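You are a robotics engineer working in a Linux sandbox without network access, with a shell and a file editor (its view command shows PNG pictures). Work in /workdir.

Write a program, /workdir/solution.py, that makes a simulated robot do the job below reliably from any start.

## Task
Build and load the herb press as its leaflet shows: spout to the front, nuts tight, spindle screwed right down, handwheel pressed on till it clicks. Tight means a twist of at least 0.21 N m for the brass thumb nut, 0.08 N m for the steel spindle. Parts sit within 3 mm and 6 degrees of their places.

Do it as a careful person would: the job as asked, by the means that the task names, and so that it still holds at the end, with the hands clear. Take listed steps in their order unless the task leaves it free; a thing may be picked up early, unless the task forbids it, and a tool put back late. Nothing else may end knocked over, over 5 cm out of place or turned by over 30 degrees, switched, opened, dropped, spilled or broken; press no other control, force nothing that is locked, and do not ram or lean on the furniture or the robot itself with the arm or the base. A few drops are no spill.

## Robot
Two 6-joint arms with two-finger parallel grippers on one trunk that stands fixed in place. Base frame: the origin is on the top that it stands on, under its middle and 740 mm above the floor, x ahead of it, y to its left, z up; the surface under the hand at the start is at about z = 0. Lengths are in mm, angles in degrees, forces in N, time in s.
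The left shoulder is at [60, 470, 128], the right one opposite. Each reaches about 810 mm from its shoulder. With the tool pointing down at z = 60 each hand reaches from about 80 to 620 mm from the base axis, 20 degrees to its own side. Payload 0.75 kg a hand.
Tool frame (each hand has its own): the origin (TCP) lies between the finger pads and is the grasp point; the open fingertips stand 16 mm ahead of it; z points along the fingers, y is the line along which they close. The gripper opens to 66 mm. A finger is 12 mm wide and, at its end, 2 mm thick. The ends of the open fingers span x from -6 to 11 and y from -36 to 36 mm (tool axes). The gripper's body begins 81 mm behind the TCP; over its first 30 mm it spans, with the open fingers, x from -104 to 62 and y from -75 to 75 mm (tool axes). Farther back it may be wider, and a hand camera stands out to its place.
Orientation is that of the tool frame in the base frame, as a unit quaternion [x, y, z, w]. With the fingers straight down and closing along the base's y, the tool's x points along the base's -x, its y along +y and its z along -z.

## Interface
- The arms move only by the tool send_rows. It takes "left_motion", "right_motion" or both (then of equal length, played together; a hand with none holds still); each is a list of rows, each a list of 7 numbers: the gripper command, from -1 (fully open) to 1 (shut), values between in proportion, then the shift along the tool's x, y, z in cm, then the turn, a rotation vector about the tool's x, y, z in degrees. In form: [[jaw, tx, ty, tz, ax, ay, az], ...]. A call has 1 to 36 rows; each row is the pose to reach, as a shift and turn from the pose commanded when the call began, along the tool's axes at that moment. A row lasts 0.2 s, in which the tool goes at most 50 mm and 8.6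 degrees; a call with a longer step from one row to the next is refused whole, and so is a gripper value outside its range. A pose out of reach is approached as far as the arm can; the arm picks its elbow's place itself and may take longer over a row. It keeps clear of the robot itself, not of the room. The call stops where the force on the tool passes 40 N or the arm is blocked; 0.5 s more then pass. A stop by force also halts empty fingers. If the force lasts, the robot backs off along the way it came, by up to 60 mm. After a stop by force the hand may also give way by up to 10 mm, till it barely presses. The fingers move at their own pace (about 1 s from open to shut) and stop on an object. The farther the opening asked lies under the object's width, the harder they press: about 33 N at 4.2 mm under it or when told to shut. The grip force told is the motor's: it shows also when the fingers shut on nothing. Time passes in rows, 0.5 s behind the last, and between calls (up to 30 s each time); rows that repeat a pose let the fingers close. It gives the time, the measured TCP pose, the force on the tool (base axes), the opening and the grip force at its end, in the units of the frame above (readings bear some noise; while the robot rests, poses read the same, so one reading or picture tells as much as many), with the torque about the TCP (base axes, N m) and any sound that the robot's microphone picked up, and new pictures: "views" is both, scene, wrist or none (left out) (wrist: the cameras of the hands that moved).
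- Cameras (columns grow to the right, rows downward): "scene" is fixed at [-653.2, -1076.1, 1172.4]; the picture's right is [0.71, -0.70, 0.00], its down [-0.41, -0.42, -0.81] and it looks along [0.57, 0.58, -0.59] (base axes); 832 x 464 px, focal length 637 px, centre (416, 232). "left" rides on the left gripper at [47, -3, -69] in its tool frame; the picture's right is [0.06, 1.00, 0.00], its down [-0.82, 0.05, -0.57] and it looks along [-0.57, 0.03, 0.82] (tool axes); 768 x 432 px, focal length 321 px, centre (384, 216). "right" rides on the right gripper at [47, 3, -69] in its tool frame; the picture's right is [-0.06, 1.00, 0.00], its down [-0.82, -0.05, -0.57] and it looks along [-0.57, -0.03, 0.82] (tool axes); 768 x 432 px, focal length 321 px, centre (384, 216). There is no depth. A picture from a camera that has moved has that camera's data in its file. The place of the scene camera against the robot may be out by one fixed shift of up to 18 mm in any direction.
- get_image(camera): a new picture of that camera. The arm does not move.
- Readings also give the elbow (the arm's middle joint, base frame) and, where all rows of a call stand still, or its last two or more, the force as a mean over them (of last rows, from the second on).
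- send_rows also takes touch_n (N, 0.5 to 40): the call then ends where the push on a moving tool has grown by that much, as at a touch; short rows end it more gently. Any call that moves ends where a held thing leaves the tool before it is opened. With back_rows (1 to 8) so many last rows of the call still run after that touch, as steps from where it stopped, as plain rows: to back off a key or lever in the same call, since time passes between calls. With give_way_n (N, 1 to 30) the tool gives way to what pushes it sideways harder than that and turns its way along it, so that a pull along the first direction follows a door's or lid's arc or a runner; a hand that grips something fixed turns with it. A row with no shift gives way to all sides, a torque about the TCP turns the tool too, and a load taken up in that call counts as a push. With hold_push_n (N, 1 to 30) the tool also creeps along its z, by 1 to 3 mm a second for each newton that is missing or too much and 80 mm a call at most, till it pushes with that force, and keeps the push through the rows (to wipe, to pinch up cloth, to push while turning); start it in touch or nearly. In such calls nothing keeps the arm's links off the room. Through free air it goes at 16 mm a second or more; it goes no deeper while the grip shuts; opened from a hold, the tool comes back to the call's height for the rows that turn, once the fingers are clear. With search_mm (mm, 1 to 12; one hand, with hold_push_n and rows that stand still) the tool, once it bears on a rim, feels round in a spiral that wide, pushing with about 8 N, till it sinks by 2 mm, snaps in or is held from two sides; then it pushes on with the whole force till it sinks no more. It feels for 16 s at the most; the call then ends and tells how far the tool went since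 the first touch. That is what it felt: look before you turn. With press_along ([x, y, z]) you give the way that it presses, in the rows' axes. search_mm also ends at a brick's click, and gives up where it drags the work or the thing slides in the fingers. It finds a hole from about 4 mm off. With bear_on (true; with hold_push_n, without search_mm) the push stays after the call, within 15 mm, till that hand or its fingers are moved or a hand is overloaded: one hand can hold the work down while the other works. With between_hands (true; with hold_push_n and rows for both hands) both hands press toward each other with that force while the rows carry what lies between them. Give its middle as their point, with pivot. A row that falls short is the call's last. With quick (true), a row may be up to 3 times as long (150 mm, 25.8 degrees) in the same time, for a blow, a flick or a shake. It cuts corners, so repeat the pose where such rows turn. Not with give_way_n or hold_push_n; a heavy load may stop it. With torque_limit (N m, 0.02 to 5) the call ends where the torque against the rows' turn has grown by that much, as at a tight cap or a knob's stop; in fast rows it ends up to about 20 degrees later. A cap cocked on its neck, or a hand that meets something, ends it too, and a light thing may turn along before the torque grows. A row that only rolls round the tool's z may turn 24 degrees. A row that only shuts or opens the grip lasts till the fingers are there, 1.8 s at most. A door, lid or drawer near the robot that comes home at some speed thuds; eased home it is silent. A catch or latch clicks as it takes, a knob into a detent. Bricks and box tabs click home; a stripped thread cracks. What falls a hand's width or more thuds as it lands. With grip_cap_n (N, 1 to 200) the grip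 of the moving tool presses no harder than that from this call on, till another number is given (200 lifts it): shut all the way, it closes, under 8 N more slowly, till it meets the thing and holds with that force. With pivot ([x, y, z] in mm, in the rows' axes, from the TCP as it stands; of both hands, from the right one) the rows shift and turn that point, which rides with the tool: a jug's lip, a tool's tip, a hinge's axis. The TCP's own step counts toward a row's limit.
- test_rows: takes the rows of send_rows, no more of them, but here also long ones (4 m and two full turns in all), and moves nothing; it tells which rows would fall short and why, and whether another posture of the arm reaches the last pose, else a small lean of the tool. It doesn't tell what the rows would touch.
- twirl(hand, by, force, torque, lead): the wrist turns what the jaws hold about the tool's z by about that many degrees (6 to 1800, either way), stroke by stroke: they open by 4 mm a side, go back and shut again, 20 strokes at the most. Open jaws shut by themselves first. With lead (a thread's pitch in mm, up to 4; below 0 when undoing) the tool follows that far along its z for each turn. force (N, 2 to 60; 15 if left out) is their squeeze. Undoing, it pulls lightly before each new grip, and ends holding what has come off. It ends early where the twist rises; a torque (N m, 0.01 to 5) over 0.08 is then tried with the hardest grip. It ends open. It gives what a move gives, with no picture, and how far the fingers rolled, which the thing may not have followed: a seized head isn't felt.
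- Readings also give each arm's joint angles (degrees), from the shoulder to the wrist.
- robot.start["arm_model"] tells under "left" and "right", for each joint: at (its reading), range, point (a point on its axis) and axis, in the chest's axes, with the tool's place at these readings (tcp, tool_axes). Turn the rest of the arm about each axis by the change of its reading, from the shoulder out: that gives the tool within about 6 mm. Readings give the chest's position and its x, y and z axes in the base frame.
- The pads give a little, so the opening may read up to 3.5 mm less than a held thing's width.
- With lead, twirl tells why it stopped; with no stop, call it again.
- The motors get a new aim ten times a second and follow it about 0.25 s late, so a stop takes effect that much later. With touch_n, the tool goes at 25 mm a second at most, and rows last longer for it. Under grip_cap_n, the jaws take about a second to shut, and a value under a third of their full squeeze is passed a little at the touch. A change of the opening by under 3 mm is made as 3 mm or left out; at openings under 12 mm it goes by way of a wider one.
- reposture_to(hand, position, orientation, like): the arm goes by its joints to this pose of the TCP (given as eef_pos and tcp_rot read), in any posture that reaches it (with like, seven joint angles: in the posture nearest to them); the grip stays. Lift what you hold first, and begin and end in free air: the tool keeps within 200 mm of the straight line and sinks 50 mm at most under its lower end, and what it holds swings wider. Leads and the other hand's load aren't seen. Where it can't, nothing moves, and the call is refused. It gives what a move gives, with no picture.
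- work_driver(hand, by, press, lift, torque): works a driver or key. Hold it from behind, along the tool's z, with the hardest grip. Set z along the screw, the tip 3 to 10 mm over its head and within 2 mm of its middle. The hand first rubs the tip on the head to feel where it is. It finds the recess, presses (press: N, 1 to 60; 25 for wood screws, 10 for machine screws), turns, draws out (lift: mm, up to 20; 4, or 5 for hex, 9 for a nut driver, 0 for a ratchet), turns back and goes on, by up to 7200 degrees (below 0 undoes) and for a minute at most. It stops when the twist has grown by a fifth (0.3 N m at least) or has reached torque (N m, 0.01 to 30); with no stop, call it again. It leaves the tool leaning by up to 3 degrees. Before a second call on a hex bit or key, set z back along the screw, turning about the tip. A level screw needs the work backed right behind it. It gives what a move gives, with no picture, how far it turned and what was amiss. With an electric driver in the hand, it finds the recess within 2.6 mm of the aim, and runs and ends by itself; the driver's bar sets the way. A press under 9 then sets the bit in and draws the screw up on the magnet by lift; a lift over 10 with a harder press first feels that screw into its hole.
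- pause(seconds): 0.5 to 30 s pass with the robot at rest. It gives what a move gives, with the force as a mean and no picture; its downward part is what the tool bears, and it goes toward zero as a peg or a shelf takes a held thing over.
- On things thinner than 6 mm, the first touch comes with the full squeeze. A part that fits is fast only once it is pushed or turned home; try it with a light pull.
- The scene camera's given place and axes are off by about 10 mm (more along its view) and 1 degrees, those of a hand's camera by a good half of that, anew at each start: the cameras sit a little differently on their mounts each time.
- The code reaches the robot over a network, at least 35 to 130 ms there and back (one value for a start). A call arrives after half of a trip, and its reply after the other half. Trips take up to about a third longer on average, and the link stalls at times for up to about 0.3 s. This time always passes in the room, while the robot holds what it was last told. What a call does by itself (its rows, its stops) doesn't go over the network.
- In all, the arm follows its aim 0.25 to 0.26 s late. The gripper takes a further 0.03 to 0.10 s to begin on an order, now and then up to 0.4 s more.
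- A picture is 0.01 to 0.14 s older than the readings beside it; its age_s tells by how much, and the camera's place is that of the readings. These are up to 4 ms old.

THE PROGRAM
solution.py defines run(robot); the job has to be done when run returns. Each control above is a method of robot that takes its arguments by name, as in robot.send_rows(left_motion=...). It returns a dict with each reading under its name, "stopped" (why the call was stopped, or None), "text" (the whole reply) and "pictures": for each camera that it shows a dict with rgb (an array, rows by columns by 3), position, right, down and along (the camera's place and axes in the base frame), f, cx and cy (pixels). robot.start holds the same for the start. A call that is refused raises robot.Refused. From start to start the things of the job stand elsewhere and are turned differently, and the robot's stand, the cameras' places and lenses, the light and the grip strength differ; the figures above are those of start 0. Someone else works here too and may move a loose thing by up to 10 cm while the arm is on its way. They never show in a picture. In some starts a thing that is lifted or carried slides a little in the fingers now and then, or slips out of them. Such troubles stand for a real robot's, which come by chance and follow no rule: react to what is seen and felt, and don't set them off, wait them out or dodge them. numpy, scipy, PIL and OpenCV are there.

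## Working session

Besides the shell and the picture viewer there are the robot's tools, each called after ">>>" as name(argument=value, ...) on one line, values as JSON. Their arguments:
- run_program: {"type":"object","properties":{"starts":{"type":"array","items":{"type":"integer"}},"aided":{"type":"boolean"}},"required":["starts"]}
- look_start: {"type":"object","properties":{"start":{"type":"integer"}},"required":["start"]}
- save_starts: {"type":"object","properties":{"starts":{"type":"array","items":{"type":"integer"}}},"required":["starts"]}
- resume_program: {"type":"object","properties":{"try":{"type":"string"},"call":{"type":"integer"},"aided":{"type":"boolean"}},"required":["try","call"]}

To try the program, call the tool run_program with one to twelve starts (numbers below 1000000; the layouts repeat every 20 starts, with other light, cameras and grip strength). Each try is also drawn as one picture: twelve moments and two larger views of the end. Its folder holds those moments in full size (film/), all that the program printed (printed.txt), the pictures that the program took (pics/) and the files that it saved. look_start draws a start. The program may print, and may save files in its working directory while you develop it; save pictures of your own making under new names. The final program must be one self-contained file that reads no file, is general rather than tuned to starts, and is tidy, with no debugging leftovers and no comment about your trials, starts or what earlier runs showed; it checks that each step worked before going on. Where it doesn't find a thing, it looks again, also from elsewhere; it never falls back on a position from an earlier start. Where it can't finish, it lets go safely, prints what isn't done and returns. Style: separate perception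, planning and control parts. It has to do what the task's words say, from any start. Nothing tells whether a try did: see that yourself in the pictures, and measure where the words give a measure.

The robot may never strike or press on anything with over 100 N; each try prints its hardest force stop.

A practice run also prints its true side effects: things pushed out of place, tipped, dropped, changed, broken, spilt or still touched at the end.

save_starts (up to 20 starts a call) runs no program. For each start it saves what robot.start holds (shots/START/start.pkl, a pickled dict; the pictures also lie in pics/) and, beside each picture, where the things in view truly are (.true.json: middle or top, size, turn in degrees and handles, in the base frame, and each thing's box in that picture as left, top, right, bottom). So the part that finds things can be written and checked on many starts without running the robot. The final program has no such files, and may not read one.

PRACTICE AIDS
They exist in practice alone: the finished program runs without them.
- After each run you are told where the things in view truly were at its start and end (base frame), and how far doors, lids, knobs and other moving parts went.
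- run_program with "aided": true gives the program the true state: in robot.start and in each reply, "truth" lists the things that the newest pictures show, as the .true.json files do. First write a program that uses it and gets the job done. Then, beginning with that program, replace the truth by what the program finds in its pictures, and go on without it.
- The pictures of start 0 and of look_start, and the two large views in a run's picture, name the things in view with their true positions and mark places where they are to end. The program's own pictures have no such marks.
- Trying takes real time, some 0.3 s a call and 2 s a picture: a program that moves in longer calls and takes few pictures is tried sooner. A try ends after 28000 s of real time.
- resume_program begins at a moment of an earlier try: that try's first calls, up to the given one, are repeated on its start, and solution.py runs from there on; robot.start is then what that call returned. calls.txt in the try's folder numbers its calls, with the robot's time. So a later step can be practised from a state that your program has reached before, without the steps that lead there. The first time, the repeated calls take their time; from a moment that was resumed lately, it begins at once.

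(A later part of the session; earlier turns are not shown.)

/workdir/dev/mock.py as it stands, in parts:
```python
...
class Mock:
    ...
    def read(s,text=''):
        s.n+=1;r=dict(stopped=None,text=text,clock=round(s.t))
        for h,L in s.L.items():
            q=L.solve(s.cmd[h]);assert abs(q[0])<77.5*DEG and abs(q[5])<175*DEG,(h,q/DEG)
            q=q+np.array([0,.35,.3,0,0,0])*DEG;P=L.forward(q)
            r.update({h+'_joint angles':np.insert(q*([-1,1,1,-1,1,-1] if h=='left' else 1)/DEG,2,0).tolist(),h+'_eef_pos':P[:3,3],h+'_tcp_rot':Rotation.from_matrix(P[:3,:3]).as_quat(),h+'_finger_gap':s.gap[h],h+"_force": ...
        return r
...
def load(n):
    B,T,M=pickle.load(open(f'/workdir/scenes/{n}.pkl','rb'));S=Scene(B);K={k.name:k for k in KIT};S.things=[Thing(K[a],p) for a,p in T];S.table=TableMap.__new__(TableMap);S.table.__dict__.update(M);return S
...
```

```bash
cd /workdir && grep -E "stroke|tight" runs/053_start24/trace.txt runs/053_start3004/trace.txt | cut -d: -f2- | cut -c1-170 | head -70
```

```text
  #400 stroke True 160 0.05 gap 26.4 [-0.2 71.8 154.7] F [-1.5, 2.4, 0.6]
  #407 stroke True 160 0.03 gap 26.4 [-0.6 72.4 157.6] F [-0.1, -0.1, 0.0]
  #414 stroke True 159 0.02 gap 26.7 [-0.9 72.4 155.4] F [-1.1, 1.3, 2.1]
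  #422 stroke True 160 0.02 gap 26.4 [-0.5 72.0 154.0] F [0.8, -1.1, 0.5]
  #430 stroke True 159 0.02 gap 26.4 [-0.3 71.9 152.1] F [-2.8, 3.2, 0.6]
  #439 stroke True 159 0.04 gap 26.4 [-0.6 72.1 152.2] F [-1.6, 3.3, 0.1]
  #445 stroke True 159 0.07 gap 26.4 [-0.1 71.7 149.9] F [2.3, -4.1, 2.8]
  #451 stroke False -60 -0.14 gap 26.7 [0.5 72.0 152.3] F [2.3, -0.5, 3.8]
 -59:0.12 -56:0.19 -52:0.21 -49:0.25 -46:0.31 -43:0.33 -39:0.33 tight True
 -158:0.26 -155:0.36 -152:0.40 tight True
  #541 stroke True 159 0.06 gap 26.4 [0.1 -71.0 156.7] F [2.2, 1.7, 0.9]
  #546 stroke True 159 0.03 gap 26.4 [0.1 -71.8 154.2] F [1.2, 1.1, 1.0]
  #552 stroke True 159 0.05 gap 26.4 [-0.1 -71.9 153.6] F [-0.6, -0.9, -0.2]
  #561 stroke True 160 0.03 gap 26.7 [-0.0 -71.9 154.2] F [-0.9, -1.1, 4.9]
  #566 stroke True 160 0.01 gap 26.7 [-0.2 -72.3 151.2] F [-1.0, -2.3, 0.1]
  #575 stroke True 160 0.06 gap 26.7 [-0.3 -72.1 152.4] F [-0.9, -1.2, 4.4]
  #580 stroke True 160 0.05 gap 26.7 [-0.1 -72.1 150.6] F [-0.8, -1.7, 0.5]
  #586 stroke False -52 -0.10 gap 27.1 [0.1 -71.8 149.9] F [-1.1, -0.9, -2.9]
 -50:0.12 -47:0.18 -42:0.08 -39:0.13 -36:0.19 -33:0.25 -30:0.23 -27:0.31 -23:0.34 tight True
 -159:0.34 -155:0.31 tight True
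  #712 stroke True 160 0.03 gap 24.8 [0.9 0.6 173.9] F [-0.5, -2.5, 9.3]
  #721 stroke True 160 0.01 gap 24.8 [0.7 0.5 175.4] F [-0.4, -2.0, 5.8]
  #727 stroke True 159 0.06 gap 24.8 [1.0 1.3 172.7] F [0.5, 1.3, 5.1]
  #735 stroke True 160 -0.04 gap 24.8 [0.6 0.5 171.7] F [1.7, 3.0, -0.1]
  #740 stroke True 159 0.01 gap 24.8 [0.7 0.4 169.8] F [2.7, 1.2, -0.2]
  #745 stroke True 159 0.03 gap 24.8 [1.0 0.9 169.8] F [1.0, 0.5, 0.1]
  #750 stroke True 159 0.04 gap 24.8 [0.8 0.9 168.9] F [-0.4, -2.9, 0.4]
  #755 stroke False -85 -0.18 gap 24.8 [1.3 0.2 168.0] F [-0.1, 2.0, 1.3]
 -84:0.15 -80:0.12 -77:0.16 -73:0.22 -71:0.33 tight True
 -159:0.31 -155:0.31 tight True
  #413 stroke True 160 0.01 gap 26.4 [-0.1 71.5 155.7] F [3.6, -3.7, 5.6]
  #423 stroke True 160 0.08 gap 26.4 [-0.4 72.2 154.7] F [-1.4, 1.4, 1.2]
  #431 stroke True 160 0.03 gap 26.6 [-0.8 72.0 154.6] F [-0.7, 0.4, 0.4]
  #436 stroke True 159 0.04 gap 26.4 [-0.3 71.8 154.6] F [-1.8, 1.4, -0.4]
  #441 stroke True 159 0.01 gap 26.4 [-0.1 71.6 154.5] F [2.8, -4.7, 0.6]
  #446 stroke True 160 0.02 gap 26.4 [-0.6 72.1 153.9] F [-0.9, 1.4, 0.4]
  #452 stroke True 160 0.06 gap 26.4 [-0.1 71.3 152.0] F [-1.0, 1.5, 0.2]
  #457 stroke False -61 -0.14 gap 26.6 [0.6 71.8 151.2] F [-2.2, 3.6, -4.9]
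 -60:0.12 -57:0.14 -53:0.19 -50:0.29 -47:0.28 -44:0.30 -40:0.38 tight True
 -158:0.25 -155:0.34 -152:0.39 tight True
  #551 stroke True 160 0.05 gap 26.8 [0.1 -71.3 157.3] F [2.2, 2.0, 1.1]
  #560 stroke True 160 0.06 gap 26.8 [-0.4 -72.9 156.3] F [-3.0, -3.5, 4.8]
  #565 stroke True 159 0.02 gap 26.6 [-0.3 -72.4 153.5] F [0.0, -0.4, 1.8]
  #576 stroke True 160 0.07 gap 26.4 [-0.2 -72.1 154.3] F [0.3, -2.2, 3.8]
  #582 stroke True 160 0.05 gap 26.4 [0.2 -71.5 151.3] F [0.5, -0.9, 0.5]
  #587 stroke True 159 0.04 gap 26.4 [0.0 -71.5 149.2] F [-0.4, -2.1, -0.3]
  #592 stroke True 159 0.04 gap 26.4 [0.0 -71.6 148.7] F [0.2, -0.3, 2.0]
  #599 stroke False -56 -0.13 gap 26.6 [-0.2 -71.3 151.7] F [-1.8, -1.7, -0.1]
 -54:0.17 -51:0.24 -48:0.17 -44:0.19 -41:0.26 -38:0.28 -35:0.37 tight True
 -158:0.26 -154:0.21 -150:0.18 -147:0.24 -144:0.32 -141:0.38 tight True
  #707 stroke True 160 0.02 gap 24.9 [-0.5 1.2 174.8] F [0.1, 0.4, 0.9]
  #716 stroke True 159 0.02 gap 24.9 [-0.4 0.6 175.3] F [-2.1, -3.8, 3.9]
  #721 stroke True 159 0.03 gap 24.9 [-0.3 0.6 172.1] F [-3.0, -4.6, 0.6]
  #729 stroke True 159 0.02 gap 24.6 [-0.5 0.3 171.3] F [0.0, -1.7, 0.3]
  #734 stroke True 160 -0.01 gap 24.6 [-0.5 1.1 171.8] F [2.1, 0.7, 0.0]
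  #739 stroke True 160 0.01 gap 24.6 [-0.4 0.9 169.7] F [0.4, 0.8, -0.6]
  #744 stroke True 159 0.01 gap 24.9 [-0.3 1.1 168.4] F [1.3, 1.5, -0.1]
  #750 stroke False -83 -0.12 gap 24.9 [-0.5 0.7 168.7] F [0.5, 1.7, 3.7]
 -81:0.14 -77:0.19 -74:0.12 -71:0.24 -68:0.20 tight True
 -158:0.20 -155:0.28 tight True
```

```bash
cd /workdir && cat > dev/inside.py <<'E'
import sys,os,json,glob,numpy as np,cv2
rows=[]
for run in sys.argv[1:]:
    fs=sorted(glob.glob(f'runs/{run}/pics/*.json'),key=lambda f:int(os.path.basename(f).split('_')[0]))
    print(run,len(fs)); 
    if len(rows)==0: print(open(fs[30]).read()[:600])
    break
E
python3 dev/inside.py 055_start9001
```

```text
055_start9001 142
{"position": [369.7, 25.6, 159.2], "right": [0.7632, -0.6453, 0.0336], "down": [-0.5397, -0.6079, 0.5824], "along": [-0.3554, -0.4627, -0.8122], "f": 320.6, "cx": 384.0, "cy": 216.0, "age_s": 0.046}
```

```bash
cd /workdir && cat > dev/inside.py <<'E'
import sys,os,json,glob,numpy as np,cv2
rows=[]
for a in sys.argv[1:]:
    run,y=a.split(':');c=np.array([350,float(y),75.])
    fs=sorted(glob.glob(f'runs/{run}/pics/*.json'),key=lambda f:int(os.path.basename(f).split('_')[0]))[21:]
    near=[]
    for f in fs:
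        j=json.load(open(f));p=np.array(j['position']);near.append(np.linalg.norm((p-c)[:2])<95 and p[2]<330)
    # last shot of each stay over the press
    last=[f for k,f in enumerate(fs[:-1]) if near[k] and not near[k+1]]
    ims=[]
    for f in last[:9]:
        im=cv2.imread(f[:-5]+'.png')[::-1,::-1][72:432,204:564];im=cv2.resize(im,(170,170),interpolation=cv2.INTER_AREA)
        cv2.putText(im,run[9:]+' '+os.path.basename(f)[:-5],(2,12),0,.4,(0,0,255),1,cv2.LINE_AA);ims.append(im)
    rows.append(np.hstack(ims+[ims[0]*0]*(9-len(ims))))
cv2.imwrite('pics/a.png',np.vstack(rows))
E
python3 dev/inside.py 054_start5003:50 054_start6010:50 054_start7000:50 054_start8007:-50 055_start9001:0 055_start10005:50 055_start11011:50 055_start12018:50 055_start13019:-50 055_start14002:50
```

```text
(no output)
```

View /workdir/pics/a.png

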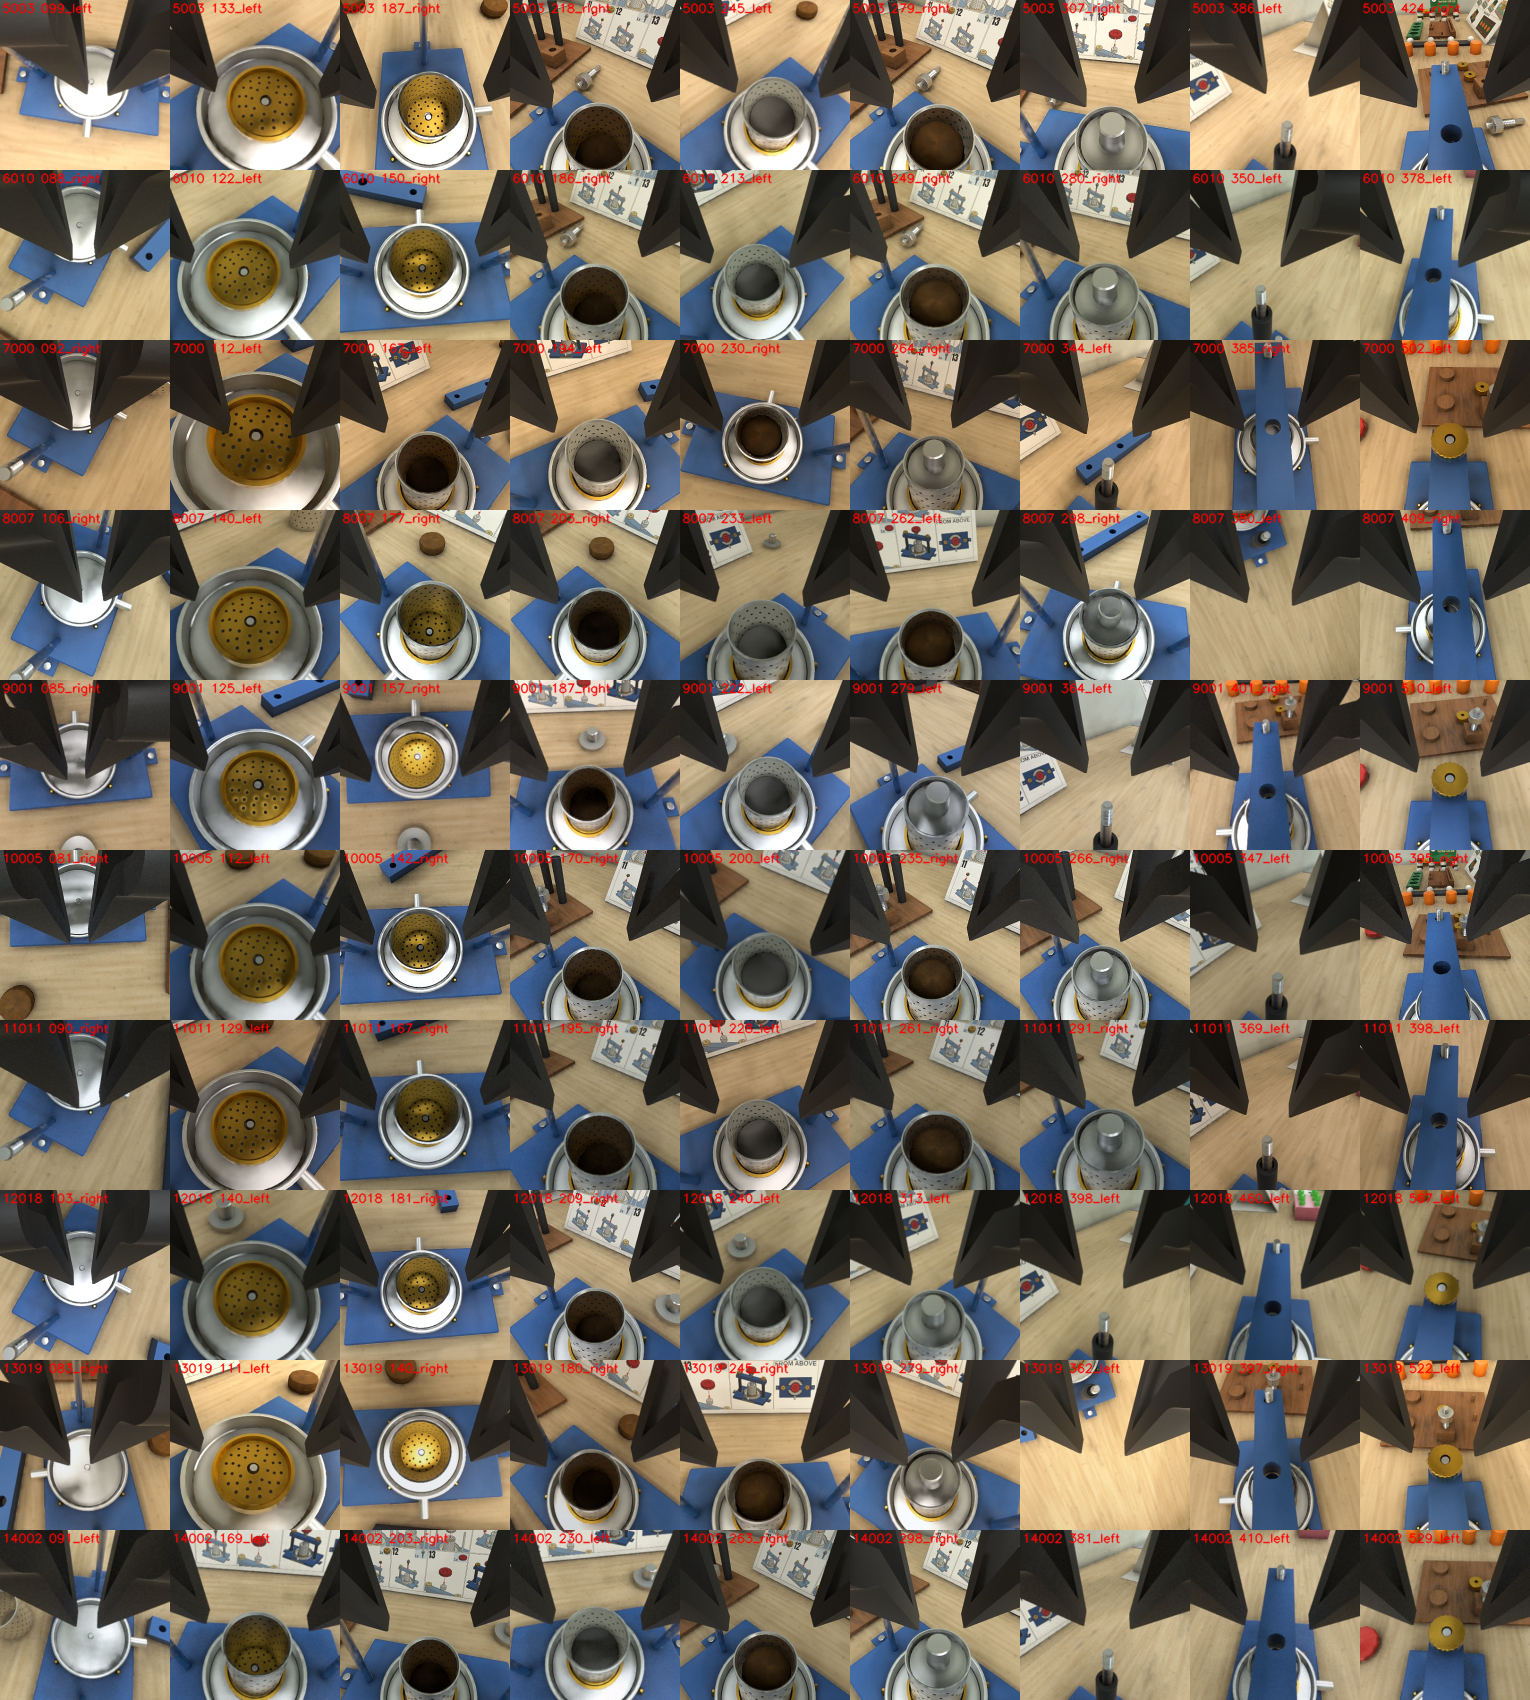

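>>> run_program(starts=[15004,16006,17008,18009,19012,20013,21014,22015,23016,24017])

```text
start 15004: the program ran to its end; ended at 1246 s after 787 calls; force stops 0; side effects: none; picture: runs/056_start15004/film.png
truly, at the start (base frame, mm): drip pan middle [245.0, -270.0, 10.0], turned -75.0 degrees; brass sieve middle [350.0, 254.0, 27.0], turned -91.0 degrees; perforated cylinder middle [475.0, -244.0, 30.0], turned 81.0 degrees; herb bag middle [473.0, -23.0, 10.0], turned -35.0 degrees; white divider middle [349.0, 174.0, 25.0], turned -91.0 degrees; herb bag middle [437.0, -384.0, 10.0], turned 149.0 degrees; steel ram middle [460.0, -170.0, 15.0], turned 88.0 degrees; black pillar middle [487.0, 252.0, 59.0], turned -91.0 degrees; black pillar middle [486.0, 195.0, 59.0], turned -91.0 degrees; blue crossbeam middle [156.0, -43.0, 9.0], turned -166.0 degrees; brass thumb nut middle [422.0, 260.0, 18.0], turned -91.0 degrees; brass thumb nut middle [421.0, 210.0, 18.0], turned -91.0 degrees; steel spindle middle [425.0, 103.0, 11.0], turned -86.0 degrees; red handwheel middle [230.0, 174.0, 9.0], turned -65.0 degrees; green sprayer middle [280.0, -505.0, 46.0], turned -59.0 degrees; green sprayer middle [230.0, -505.0, 46.0], turned 34.0 degrees
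truly, at the end (base frame, mm): drip pan middle [340.0, -51.0, 24.0], turned -91.0 degrees; brass sieve middle [350.0, -50.0, 23.0], turned -90.0 degrees; perforated cylinder middle [350.0, -50.0, 53.0], turned 97.0 degrees; steel ram middle [350.0, -50.0, 83.0], turned 103.0 degrees; black pillar middle [350.0, 23.0, 63.0], turned -122.0 degrees; black pillar middle [349.0, -122.0, 63.0], turned -91.0 degrees; blue crossbeam middle [350.0, -51.0, 121.0], turned 90.0 degrees; brass thumb nut middle [350.0, 22.0, 137.0], turned -140.0 degrees; brass thumb nut middle [350.0, -122.0, 137.0], turned 160.0 degrees; steel spindle middle [350.0, -51.0, 137.0], turned -87.0 degrees; red handwheel middle [350.0, -51.0, 173.0], turned -32.0 degrees; green sprayer middle [280.0, -505.0, 46.0], turned -59.0 degrees; green sprayer middle [230.0, -505.0, 46.0], turned 34.0 degrees; green sprayer middle [280.0, -555.0, 46.0], turned -28.0 degrees; green sprayer middle [230.0, -555.0, 46.0], turned 65.0 degrees; white roller ball middle [245.0, 430.0, 19.0], turned 90.0 degrees
The thumb nut is tightened to 0.40 N m.
The thumb nut is tightened to 0.37 N m.
The spindle is tightened to 0.23 N m.
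The handwheel has clicked home.
The press is built and loaded.

start 16006: the program ran to its end; ended at 1206 s after 768 calls; force stops 0; side effects: none; picture: runs/056_start16006/film.png
truly, at the start (base frame, mm): drip pan middle [251.0, -208.0, 10.0], turned -121.0 degrees; brass sieve middle [334.0, 355.0, 27.0], turned -93.0 degrees; perforated cylinder middle [330.0, -324.0, 30.0], turned -93.0 degrees; herb bag middle [378.0, -180.0, 10.0], turned -112.0 degrees; white divider middle [330.0, 275.0, 25.0], turned -93.0 degrees; herb bag middle [541.0, -202.0, 10.0], turned -27.0 degrees; steel ram middle [241.0, -75.0, 15.0], turned 10.0 degrees; black pillar middle [471.0, 347.0, 59.0], turned -93.0 degrees; black pillar middle [468.0, 290.0, 59.0], turned -93.0 degrees; blue crossbeam middle [99.0, 134.0, 9.0], turned -118.0 degrees; brass thumb nut middle [407.0, 357.0, 18.0], turned -93.0 degrees; brass thumb nut middle [404.0, 308.0, 18.0], turned -93.0 degrees; steel spindle middle [409.0, 253.0, 47.0], turned -93.0 degrees; red handwheel middle [216.0, 166.0, 9.0], turned 114.0 degrees; green sprayer middle [280.0, -405.0, 46.0], turned -59.0 degrees; green sprayer middle [230.0, -405.0, 46.0], turned 34.0 degrees
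truly, at the end (base frame, mm): drip pan middle [339.0, 49.0, 24.0], turned -89.0 degrees; brass sieve middle [351.0, 49.0, 23.0], turned 161.0 degrees; perforated cylinder middle [350.0, 50.0, 53.0], turned 56.0 degrees; steel ram middle [350.0, 51.0, 83.0], turned 86.0 degrees; black pillar middle [350.0, -22.0, 63.0], turned -138.0 degrees; black pillar middle [350.0, 123.0, 63.0], turned -123.0 degrees; blue crossbeam middle [349.0, 51.0, 121.0], turned -90.0 degrees; brass thumb nut middle [350.0, 122.0, 137.0], turned -157.0 degrees; brass thumb nut middle [350.0, -22.0, 137.0], turned -68.0 degrees; red handwheel middle [349.0, 51.0, 173.0], turned 113.0 degrees; green sprayer middle [280.0, -455.0, 46.0], turned -28.0 degrees; green sprayer middle [230.0, -455.0, 46.0], turned 65.0 degrees; green sprayer middle [280.0, -405.0, 46.0], turned -59.0 degrees; green sprayer middle [230.0, -405.0, 46.0], turned 34.0 degrees; green sprayer middle [280.0, -505.0, 46.0], turned 3.0 degrees; green sprayer middle [230.0, -505.0, 46.0], turned 96.0 degrees
The thumb nut is tightened to 0.34 N m.
The thumb nut is tightened to 0.34 N m.
The spindle is tightened to 0.27 N m.
The handwheel has clicked home.
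The press is built and loaded.

start 17008: the program ran to its end; ended at 1167 s after 747 calls; force stops 0; side effects: none; picture: runs/056_start17008/film.png
truly, at the start (base frame, mm): drip pan middle [220.0, -142.0, 10.0], turned 123.0 degrees; brass sieve middle [298.0, 374.0, 27.0], turned -90.0 degrees; perforated cylinder middle [110.0, 103.0, 30.0], turned -93.0 degrees; herb bag middle [227.0, 58.0, 10.0], turned -94.0 degrees; white divider middle [299.0, 294.0, 25.0], turned -90.0 degrees; herb bag middle [405.0, -138.0, 10.0], turned 160.0 degrees; steel ram middle [516.0, -169.0, 15.0], turned 3.0 degrees; black pillar middle [435.0, 375.0, 59.0], turned -90.0 degrees; black pillar middle [436.0, 318.0, 59.0], turned -90.0 degrees; blue crossbeam middle [141.0, 209.0, 9.0], turned -165.0 degrees; brass thumb nut middle [370.0, 382.0, 18.0], turned -90.0 degrees; brass thumb nut middle [370.0, 332.0, 18.0], turned -90.0 degrees; steel spindle middle [379.0, 278.0, 47.0], turned -90.0 degrees; red handwheel middle [125.0, 309.0, 9.0], turned 64.0 degrees; wooden parts board middle [360.0, 330.0, 20.0], turned -90.0 degrees; green sprayer middle [280.0, -355.0, 46.0], turned -59.0 degrees
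truly, at the end (base frame, mm): drip pan middle [339.0, 100.0, 24.0], turned -91.0 degrees; brass sieve middle [350.0, 100.0, 23.0], turned 171.0 degrees; perforated cylinder middle [349.0, 100.0, 53.0], turned -106.0 degrees; herb bag middle [348.0, 100.0, 59.0], turned 176.0 degrees; steel ram middle [350.0, 100.0, 83.0], turned 32.0 degrees; black pillar middle [350.0, 172.0, 63.0], turned -120.0 degrees; blue crossbeam middle [350.0, 101.0, 121.0], turned 90.0 degrees; brass thumb nut middle [350.0, 172.0, 137.0], turned -141.0 degrees; brass thumb nut middle [350.0, 28.0, 137.0], turned -123.0 degrees; steel spindle middle [350.0, 101.0, 137.0], turned -90.0 degrees; red handwheel middle [350.0, 101.0, 173.0], turned 64.0 degrees; green sprayer middle [280.0, -455.0, 46.0], turned 3.0 degrees; green sprayer middle [230.0, -455.0, 46.0], turned 96.0 degrees; green sprayer middle [280.0, -405.0, 46.0], turned -28.0 degrees; green sprayer middle [230.0, -405.0, 46.0], turned 65.0 degrees; green sprayer middle [280.0, -355.0, 46.0], turned -59.0 degrees
The thumb nut is tightened to 0.35 N m.
The thumb nut is tightened to 0.32 N m.
The spindle is tightened to 0.27 N m.
The handwheel has clicked home.
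The press is built and loaded.

start 18009: the program ran to its end; ended at 1162 s after 749 calls; force stops 0; side effects: none; picture: runs/056_start18009/film.png
truly, at the start (base frame, mm): drip pan middle [251.0, -168.0, 10.0], turned 88.0 degrees; brass sieve middle [298.0, 287.0, 27.0], turned -77.0 degrees; perforated cylinder middle [464.0, -146.0, 30.0], turned -18.0 degrees; herb bag middle [476.0, 39.0, 10.0], turned 80.0 degrees; white divider middle [315.0, 209.0, 25.0], turned -77.0 degrees; herb bag middle [409.0, -263.0, 10.0], turned -80.0 degrees; steel ram middle [380.0, -179.0, 15.0], turned -128.0 degrees; black pillar middle [431.0, 317.0, 59.0], turned -77.0 degrees; black pillar middle [444.0, 261.0, 59.0], turned -77.0 degrees; blue crossbeam middle [116.0, 2.0, 9.0], turned 112.0 degrees; brass thumb nut middle [361.0, 324.0, 18.0], turned -68.0 degrees; brass thumb nut middle [377.0, 261.0, 18.0], turned -77.0 degrees; steel spindle middle [397.0, 210.0, 47.0], turned -77.0 degrees; red handwheel middle [100.0, 161.0, 9.0], turned -36.0 degrees; wooden parts board middle [368.0, 256.0, 20.0], turned -77.0 degrees; green sprayer middle [280.0, -405.0, 46.0], turned -59.0 degrees
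truly, at the end (base frame, mm): drip pan middle [339.0, 49.0, 24.0], turned -91.0 degrees; brass sieve middle [350.0, 49.0, 23.0], turned 13.0 degrees; perforated cylinder middle [350.0, 49.0, 53.0], turned -138.0 degrees; steel ram middle [350.0, 48.0, 83.0], turned -129.0 degrees; black pillar middle [349.0, -22.0, 63.0], turned -107.0 degrees; black pillar middle [350.0, 123.0, 63.0], turned -92.0 degrees; blue crossbeam middle [350.0, 50.0, 121.0], turned 90.0 degrees; brass thumb nut middle [350.0, 122.0, 137.0], turned -117.0 degrees; brass thumb nut middle [350.0, -22.0, 137.0], turned -94.0 degrees; steel spindle middle [350.0, 50.0, 137.0], turned -63.0 degrees; red handwheel middle [350.0, 50.0, 173.0], turned -21.0 degrees; green sprayer middle [280.0, -455.0, 46.0], turned -28.0 degrees; green sprayer middle [230.0, -455.0, 46.0], turned 65.0 degrees; green sprayer middle [280.0, -405.0, 46.0], turned -59.0 degrees; green sprayer middle [280.0, -505.0, 46.0], turned 3.0 degrees; green sprayer middle [230.0, -405.0, 46.0], turned 34.0 degrees
The thumb nut is tightened to 0.33 N m.
The thumb nut is tightened to 0.34 N m.
The spindle is tightened to 0.40 N m.
The handwheel has clicked home.
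The press is built and loaded.

start 19012: the program ran to its end; ended at 1145 s after 738 calls; force stops 0; side effects: none; picture: runs/056_start19012/film.png
truly, at the start (base frame, mm): drip pan middle [479.0, -254.0, 10.0], turned -165.0 degrees; brass sieve middle [305.0, 322.0, 27.0], turned -71.0 degrees; perforated cylinder middle [233.0, 85.0, 30.0], turned 157.0 degrees; herb bag middle [457.0, -27.0, 10.0], turned 24.0 degrees; white divider middle [330.0, 247.0, 25.0], turned -71.0 degrees; herb bag middle [253.0, -201.0, 10.0], turned -83.0 degrees; steel ram middle [347.0, -155.0, 15.0], turned 5.0 degrees; black pillar middle [435.0, 366.0, 59.0], turned -71.0 degrees; black pillar middle [453.0, 312.0, 59.0], turned -71.0 degrees; blue crossbeam middle [153.0, -71.0, 9.0], turned 154.0 degrees; brass thumb nut middle [371.0, 352.0, 18.0], turned -71.0 degrees; brass thumb nut middle [387.0, 305.0, 18.0], turned -71.0 degrees; steel spindle middle [412.0, 256.0, 47.0], turned -71.0 degrees; red handwheel middle [99.0, 191.0, 9.0], turned 0.0 degrees; wooden parts board middle [378.0, 300.0, 20.0], turned -71.0 degrees; green sprayer middle [280.0, -405.0, 46.0], turned -59.0 degrees
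truly, at the end (base frame, mm): drip pan middle [340.0, 50.0, 24.0], turned -87.0 degrees; brass sieve middle [350.0, 50.0, 23.0], turned -177.0 degrees; perforated cylinder middle [350.0, 50.0, 53.0], turned 97.0 degrees; steel ram middle [349.0, 49.0, 83.0], turned 8.0 degrees; black pillar middle [350.0, 122.0, 63.0], turned -102.0 degrees; black pillar middle [350.0, -21.0, 63.0], turned -117.0 degrees; blue crossbeam middle [349.0, 50.0, 121.0], turned 90.0 degrees; brass thumb nut middle [350.0, 122.0, 137.0], turned -134.0 degrees; brass thumb nut middle [350.0, -22.0, 137.0], turned -105.0 degrees; steel spindle middle [349.0, 50.0, 137.0], turned -101.0 degrees; red handwheel middle [349.0, 50.0, 173.0], turned -150.0 degrees; green sprayer middle [280.0, -455.0, 46.0], turned -28.0 degrees; green sprayer middle [230.0, -455.0, 46.0], turned 65.0 degrees; green sprayer middle [280.0, -405.0, 46.0], turned -59.0 degrees; green sprayer middle [280.0, -505.0, 46.0], turned 3.0 degrees; green sprayer middle [230.0, -405.0, 46.0], turned 34.0 degrees
The thumb nut is tightened to 0.33 N m.
The thumb nut is tightened to 0.33 N m.
The spindle is tightened to 0.27 N m.
The handwheel has clicked home.
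The press is built and loaded.

start 20013: the program ran to its end; ended at 1176 s after 765 calls; force stops 0; side effects: none; picture: runs/056_start20013/film.png
truly, at the start (base frame, mm): drip pan middle [449.0, -179.0, 10.0], turned -88.0 degrees; brass sieve middle [347.0, 448.0, 27.0], turned -106.0 degrees; perforated cylinder middle [477.0, 230.0, 30.0], turned 124.0 degrees; herb bag middle [246.0, -76.0, 10.0], turned -77.0 degrees; white divider middle [326.0, 371.0, 25.0], turned -106.0 degrees; herb bag middle [477.0, -55.0, 10.0], turned 124.0 degrees; steel ram middle [593.0, -144.0, 15.0], turned 105.0 degrees; black pillar middle [479.0, 411.0, 59.0], turned -106.0 degrees; black pillar middle [464.0, 356.0, 59.0], turned -106.0 degrees; blue crossbeam middle [298.0, -6.0, 9.0], turned 0.0 degrees; brass thumb nut middle [418.0, 435.0, 18.0], turned -106.0 degrees; brass thumb nut middle [424.0, 382.0, 18.0], turned 161.0 degrees; steel spindle middle [384.0, 274.0, 11.0], turned 43.0 degrees; red handwheel middle [154.0, 293.0, 9.0], turned -33.0 degrees; green sprayer middle [280.0, -305.0, 46.0], turned -59.0 degrees; green sprayer middle [230.0, -305.0, 46.0], turned 34.0 degrees
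truly, at the end (base frame, mm): drip pan middle [340.0, 149.0, 24.0], turned -90.0 degrees; brass sieve middle [350.0, 150.0, 23.0], turned -151.0 degrees; perforated cylinder middle [350.0, 149.0, 53.0], turned 110.0 degrees; herb bag middle [350.0, 151.0, 59.0], turned 172.0 degrees; steel ram middle [350.0, 148.0, 83.0], turned 165.0 degrees; black pillar middle [350.0, 78.0, 63.0], turned -150.0 degrees; blue crossbeam middle [349.0, 150.0, 121.0], turned -90.0 degrees; brass thumb nut middle [350.0, 78.0, 137.0], turned 175.0 degrees; steel spindle middle [349.0, 150.0, 137.0], turned 5.0 degrees; red handwheel middle [349.0, 150.0, 173.0], turned -17.0 degrees; green sprayer middle [280.0, -405.0, 46.0], turned 3.0 degrees; green sprayer middle [230.0, -405.0, 46.0], turned 96.0 degrees; green sprayer middle [280.0, -355.0, 46.0], turned -28.0 degrees; green sprayer middle [230.0, -355.0, 46.0], turned 65.0 degrees; green sprayer middle [280.0, -305.0, 46.0], turned -59.0 degrees; green sprayer middle [230.0, -305.0, 46.0], turned 34.0 degrees
Trying again: the drip pan can't be brought to its place as it is held.
The thumb nut is tightened to 0.35 N m.
The thumb nut is tightened to 0.38 N m.
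The spindle is tightened to 0.25 N m.
The handwheel has clicked home.
The press is built and loaded.

start 21014: the program ran to its end; ended at 1246 s after 802 calls; force stops 0; side effects: none; picture: runs/056_start21014/film.png
truly, at the start (base frame, mm): drip pan middle [149.0, -259.0, 10.0], turned -77.0 degrees; brass sieve middle [347.0, 364.0, 27.0], turned -93.0 degrees; perforated cylinder middle [477.0, -176.0, 30.0], turned 130.0 degrees; herb bag middle [454.0, -93.0, 10.0], turned -95.0 degrees; white divider middle [343.0, 284.0, 25.0], turned -93.0 degrees; herb bag middle [476.0, 27.0, 10.0], turned -39.0 degrees; steel ram middle [367.0, -115.0, 15.0], turned 161.0 degrees; black pillar middle [484.0, 358.0, 59.0], turned -93.0 degrees; blue crossbeam middle [197.0, -18.0, 9.0], turned -132.0 degrees; brass thumb nut middle [419.0, 368.0, 18.0], turned -93.0 degrees; brass thumb nut middle [417.0, 318.0, 18.0], turned -93.0 degrees; steel spindle middle [422.0, 264.0, 47.0], turned -93.0 degrees; red handwheel middle [165.0, 197.0, 9.0], turned -158.0 degrees; green sprayer middle [280.0, -405.0, 46.0], turned -59.0 degrees; green sprayer middle [280.0, -455.0, 46.0], turned -28.0 degrees; green sprayer middle [230.0, -455.0, 46.0], turned 65.0 degrees
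truly, at the end (base frame, mm): drip pan middle [340.0, 49.0, 24.0], turned -91.0 degrees; brass sieve middle [350.0, 50.0, 23.0], turned 147.0 degrees; perforated cylinder middle [350.0, 49.0, 53.0], turned -125.0 degrees; steel ram middle [349.0, 49.0, 83.0], turned 160.0 degrees; black pillar middle [350.0, 122.0, 63.0], turned -121.0 degrees; black pillar middle [350.0, -22.0, 63.0], turned -123.0 degrees; blue crossbeam middle [350.0, 50.0, 121.0], turned -90.0 degrees; brass thumb nut middle [350.0, 122.0, 137.0], turned -143.0 degrees; brass thumb nut middle [350.0, -22.0, 137.0], turned -132.0 degrees; steel spindle middle [350.0, 50.0, 137.0], turned -122.0 degrees; red handwheel middle [350.0, 50.0, 173.0], turned -143.0 degrees; green sprayer middle [280.0, -455.0, 46.0], turned -28.0 degrees; green sprayer middle [230.0, -455.0, 46.0], turned 65.0 degrees; green sprayer middle [280.0, -405.0, 46.0], turned -59.0 degrees; green sprayer middle [280.0, -505.0, 46.0], turned 3.0 degrees; green sprayer middle [230.0, -405.0, 46.0], turned 34.0 degrees
Trying again: the herb bag is not where it was.
The thumb nut is tightened to 0.38 N m.
The thumb nut is tightened to 0.36 N m.
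The spindle is tightened to 0.23 N m.
The handwheel has clicked home.
The press is built and loaded.

start 22015: the program ran to its end; ended at 1217 s after 789 calls; force stops 0; side effects: none; picture: runs/056_start22015/film.png
truly, at the start (base frame, mm): drip pan middle [266.0, -291.0, 10.0], turned -8.0 degrees; brass sieve middle [336.0, 228.0, 27.0], turned -89.0 degrees; perforated cylinder middle [245.0, -83.0, 30.0], turned -166.0 degrees; herb bag middle [460.0, -222.0, 10.0], turned 53.0 degrees; white divider middle [337.0, 148.0, 25.0], turned -89.0 degrees; herb bag middle [461.0, -132.0, 10.0], turned -180.0 degrees; steel ram middle [450.0, -314.0, 15.0], turned -2.0 degrees; black pillar middle [473.0, 231.0, 59.0], turned -89.0 degrees; black pillar middle [474.0, 174.0, 59.0], turned -89.0 degrees; blue crossbeam middle [125.0, -114.0, 9.0], turned 131.0 degrees; brass thumb nut middle [407.0, 237.0, 18.0], turned -89.0 degrees; brass thumb nut middle [408.0, 187.0, 18.0], turned -89.0 degrees; steel spindle middle [418.0, 133.0, 47.0], turned -89.0 degrees; red handwheel middle [134.0, 123.0, 9.0], turned 156.0 degrees; white roller ball middle [395.0, 430.0, 19.0], turned 90.0 degrees; white roller ball middle [470.0, 430.0, 19.0], turned 90.0 degrees
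truly, at the end (base frame, mm): drip pan middle [339.0, -50.0, 24.0], turned -89.0 degrees; brass sieve middle [350.0, -49.0, 23.0], turned -89.0 degrees; perforated cylinder middle [350.0, -48.0, 53.0], turned 175.0 degrees; steel ram middle [351.0, -49.0, 83.0], turned 28.0 degrees; black pillar middle [350.0, 22.0, 63.0], turned -118.0 degrees; black pillar middle [350.0, -121.0, 63.0], turned -89.0 degrees; blue crossbeam middle [349.0, -51.0, 121.0], turned 90.0 degrees; brass thumb nut middle [350.0, 22.0, 137.0], turned -135.0 degrees; brass thumb nut middle [350.0, -122.0, 137.0], turned -78.0 degrees; steel spindle middle [349.0, -51.0, 137.0], turned -103.0 degrees; red handwheel middle [349.0, -51.0, 173.0], turned -160.0 degrees; green sprayer middle [280.0, -505.0, 46.0], turned -59.0 degrees; green sprayer middle [230.0, -505.0, 46.0], turned 34.0 degrees; green sprayer middle [280.0, -555.0, 46.0], turned -28.0 degrees; green sprayer middle [230.0, -555.0, 46.0], turned 65.0 degrees; white roller ball middle [245.0, 430.0, 19.0], turned 90.0 degrees
The thumb nut is tightened to 0.32 N m.
The thumb nut is tightened to 0.42 N m.
The spindle is tightened to 0.24 N m.
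The handwheel has clicked home.
The press is built and loaded.

start 23016: the program ran to its end; ended at 1174 s after 765 calls; force stops 0; side effects: none; picture: runs/056_start23016/film.png
truly, at the start (base frame, mm): drip pan middle [222.0, -222.0, 10.0], turned -67.0 degrees; brass sieve middle [304.0, 313.0, 27.0], turned -81.0 degrees; perforated cylinder middle [456.0, 22.0, 30.0], turned 101.0 degrees; herb bag middle [268.0, 51.0, 10.0], turned -131.0 degrees; white divider middle [317.0, 234.0, 25.0], turned -81.0 degrees; herb bag middle [647.0, -114.0, 10.0], turned -155.0 degrees; steel ram middle [393.0, -154.0, 15.0], turned 75.0 degrees; black pillar middle [439.0, 335.0, 59.0], turned -81.0 degrees; black pillar middle [448.0, 279.0, 59.0], turned -81.0 degrees; blue crossbeam middle [180.0, 43.0, 9.0], turned -104.0 degrees; brass thumb nut middle [373.0, 332.0, 18.0], turned -81.0 degrees; brass thumb nut middle [382.0, 282.0, 18.0], turned -81.0 degrees; steel spindle middle [398.0, 230.0, 47.0], turned -81.0 degrees; red handwheel middle [167.0, 185.0, 9.0], turned 80.0 degrees; wooden parts board middle [372.0, 279.0, 20.0], turned -81.0 degrees; green sprayer middle [280.0, -405.0, 46.0], turned -59.0 degrees
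truly, at the end (base frame, mm): drip pan middle [339.0, 49.0, 24.0], turned -90.0 degrees; brass sieve middle [350.0, 49.0, 23.0], turned -81.0 degrees; perforated cylinder middle [350.0, 50.0, 53.0], turned 145.0 degrees; steel ram middle [351.0, 51.0, 83.0], turned 75.0 degrees; black pillar middle [350.0, -21.0, 63.0], turned -126.0 degrees; black pillar middle [350.0, 122.0, 63.0], turned -111.0 degrees; blue crossbeam middle [350.0, 51.0, 121.0], turned -90.0 degrees; brass thumb nut middle [350.0, 122.0, 137.0], turned -129.0 degrees; brass thumb nut middle [350.0, -22.0, 137.0], turned -130.0 degrees; steel spindle middle [350.0, 51.0, 137.0], turned -110.0 degrees; red handwheel middle [350.0, 51.0, 173.0], turned 96.0 degrees; green sprayer middle [280.0, -455.0, 46.0], turned -28.0 degrees; green sprayer middle [230.0, -455.0, 46.0], turned 65.0 degrees; green sprayer middle [280.0, -405.0, 46.0], turned -59.0 degrees; green sprayer middle [280.0, -505.0, 46.0], turned 3.0 degrees; green sprayer middle [230.0, -405.0, 46.0], turned 34.0 degrees
Trying again: the herb bag is not where it was.
The thumb nut is tightened to 0.39 N m.
The thumb nut is tightened to 0.33 N m.
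The spindle is tightened to 0.23 N m.
The handwheel has clicked home.
The press is built and loaded.

start 24017: the program ran to its end; ended at 1119 s after 723 calls; force stops 0; side effects: none; picture: runs/056_start24017/film.png
truly, at the start (base frame, mm): drip pan middle [339.0, -120.0, 10.0], turned 11.0 degrees; brass sieve middle [297.0, 423.0, 27.0], turned -80.0 degrees; perforated cylinder middle [291.0, 6.0, 30.0], turned 60.0 degrees; herb bag middle [444.0, 23.0, 10.0], turned -137.0 degrees; white divider middle [311.0, 345.0, 25.0], turned -80.0 degrees; herb bag middle [582.0, -168.0, 10.0], turned 28.0 degrees; steel ram middle [192.0, -6.0, 15.0], turned -131.0 degrees; black pillar middle [431.0, 448.0, 59.0], turned -80.0 degrees; black pillar middle [442.0, 392.0, 59.0], turned -80.0 degrees; blue crossbeam middle [144.0, 138.0, 9.0], turned -9.0 degrees; brass thumb nut middle [366.0, 443.0, 18.0], turned -80.0 degrees; brass thumb nut middle [375.0, 394.0, 18.0], turned -80.0 degrees; steel spindle middle [393.0, 342.0, 47.0], turned -80.0 degrees; red handwheel middle [170.0, 305.0, 9.0], turned 167.0 degrees; wooden parts board middle [366.0, 390.0, 20.0], turned -80.0 degrees; green sprayer middle [280.0, -305.0, 46.0], turned -59.0 degrees
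truly, at the end (base frame, mm): drip pan middle [339.0, 150.0, 24.0], turned -90.0 degrees; brass sieve middle [350.0, 150.0, 23.0], turned -110.0 degrees; perforated cylinder middle [350.0, 150.0, 53.0], turned 90.0 degrees; steel ram middle [349.0, 150.0, 83.0], turned 109.0 degrees; black pillar middle [350.0, 79.0, 63.0], turned -139.0 degrees; black pillar middle [350.0, 223.0, 63.0], turned -110.0 degrees; blue crossbeam middle [350.0, 151.0, 121.0], turned -90.0 degrees; brass thumb nut middle [350.0, 222.0, 137.0], turned -143.0 degrees; brass thumb nut middle [350.0, 78.0, 137.0], turned -112.0 degrees; red handwheel middle [350.0, 151.0, 173.0], turned -178.0 degrees; green sprayer middle [280.0, -405.0, 46.0], turned 3.0 degrees; green sprayer middle [230.0, -405.0, 46.0], turned 96.0 degrees; green sprayer middle [280.0, -355.0, 46.0], turned -28.0 degrees; green sprayer middle [230.0, -355.0, 46.0], turned 65.0 degrees; green sprayer middle [280.0, -305.0, 46.0], turned -59.0 degrees; green sprayer middle [230.0, -305.0, 46.0], turned 34.0 degrees
The thumb nut is tightened to 0.34 N m.
The thumb nut is tightened to 0.32 N m.
The spindle is tightened to 0.21 N m.
The handwheel has clicked home.
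The press is built and loaded.
```

```bash
cd /workdir && cmp solution.py /tmp/solution_v2.py && cmp solution.py runs/056_start24017/solution.py && python3 - <<'E'
import glob,os,cv2,numpy as np
ims=[]
for r in sorted(glob.glob('runs/056_*'),key=lambda r:int(r.split('start')[1])):
    f=sorted(glob.glob(r+'/film/*.png'))[-1];im=cv2.imread(f);h,w=im.shape[:2]
    hsv=cv2.cvtColor(im,cv2.COLOR_BGR2HSV);m=((hsv[...,0]<4)|(hsv[...,0]>175))&(hsv[...,1]>170)&(hsv[...,2]>110)
    m=cv2.blur(m.astype('f4'),(15,15));y,x=np.unravel_index(m.argmax(),m.shape)
    s=h/464*120;M=np.array([[s/300,0,x-s/2],[0,s/300,y-s*.25]])
    c=cv2.warpAffine(im,M,(300,300),flags=cv2.INTER_CUBIC|cv2.WARP_INVERSE_MAP);cv2.putText(c,r[14:],(3,16),0,.55,(0,0,255),1,cv2.LINE_AA);ims.append(c)
print(im.shape)
cv2.imwrite('pics/a.png',np.vstack([np.hstack(ims[:5]),np.hstack(ims[5:])]))
E
```

```text
(400, 640, 3)
```

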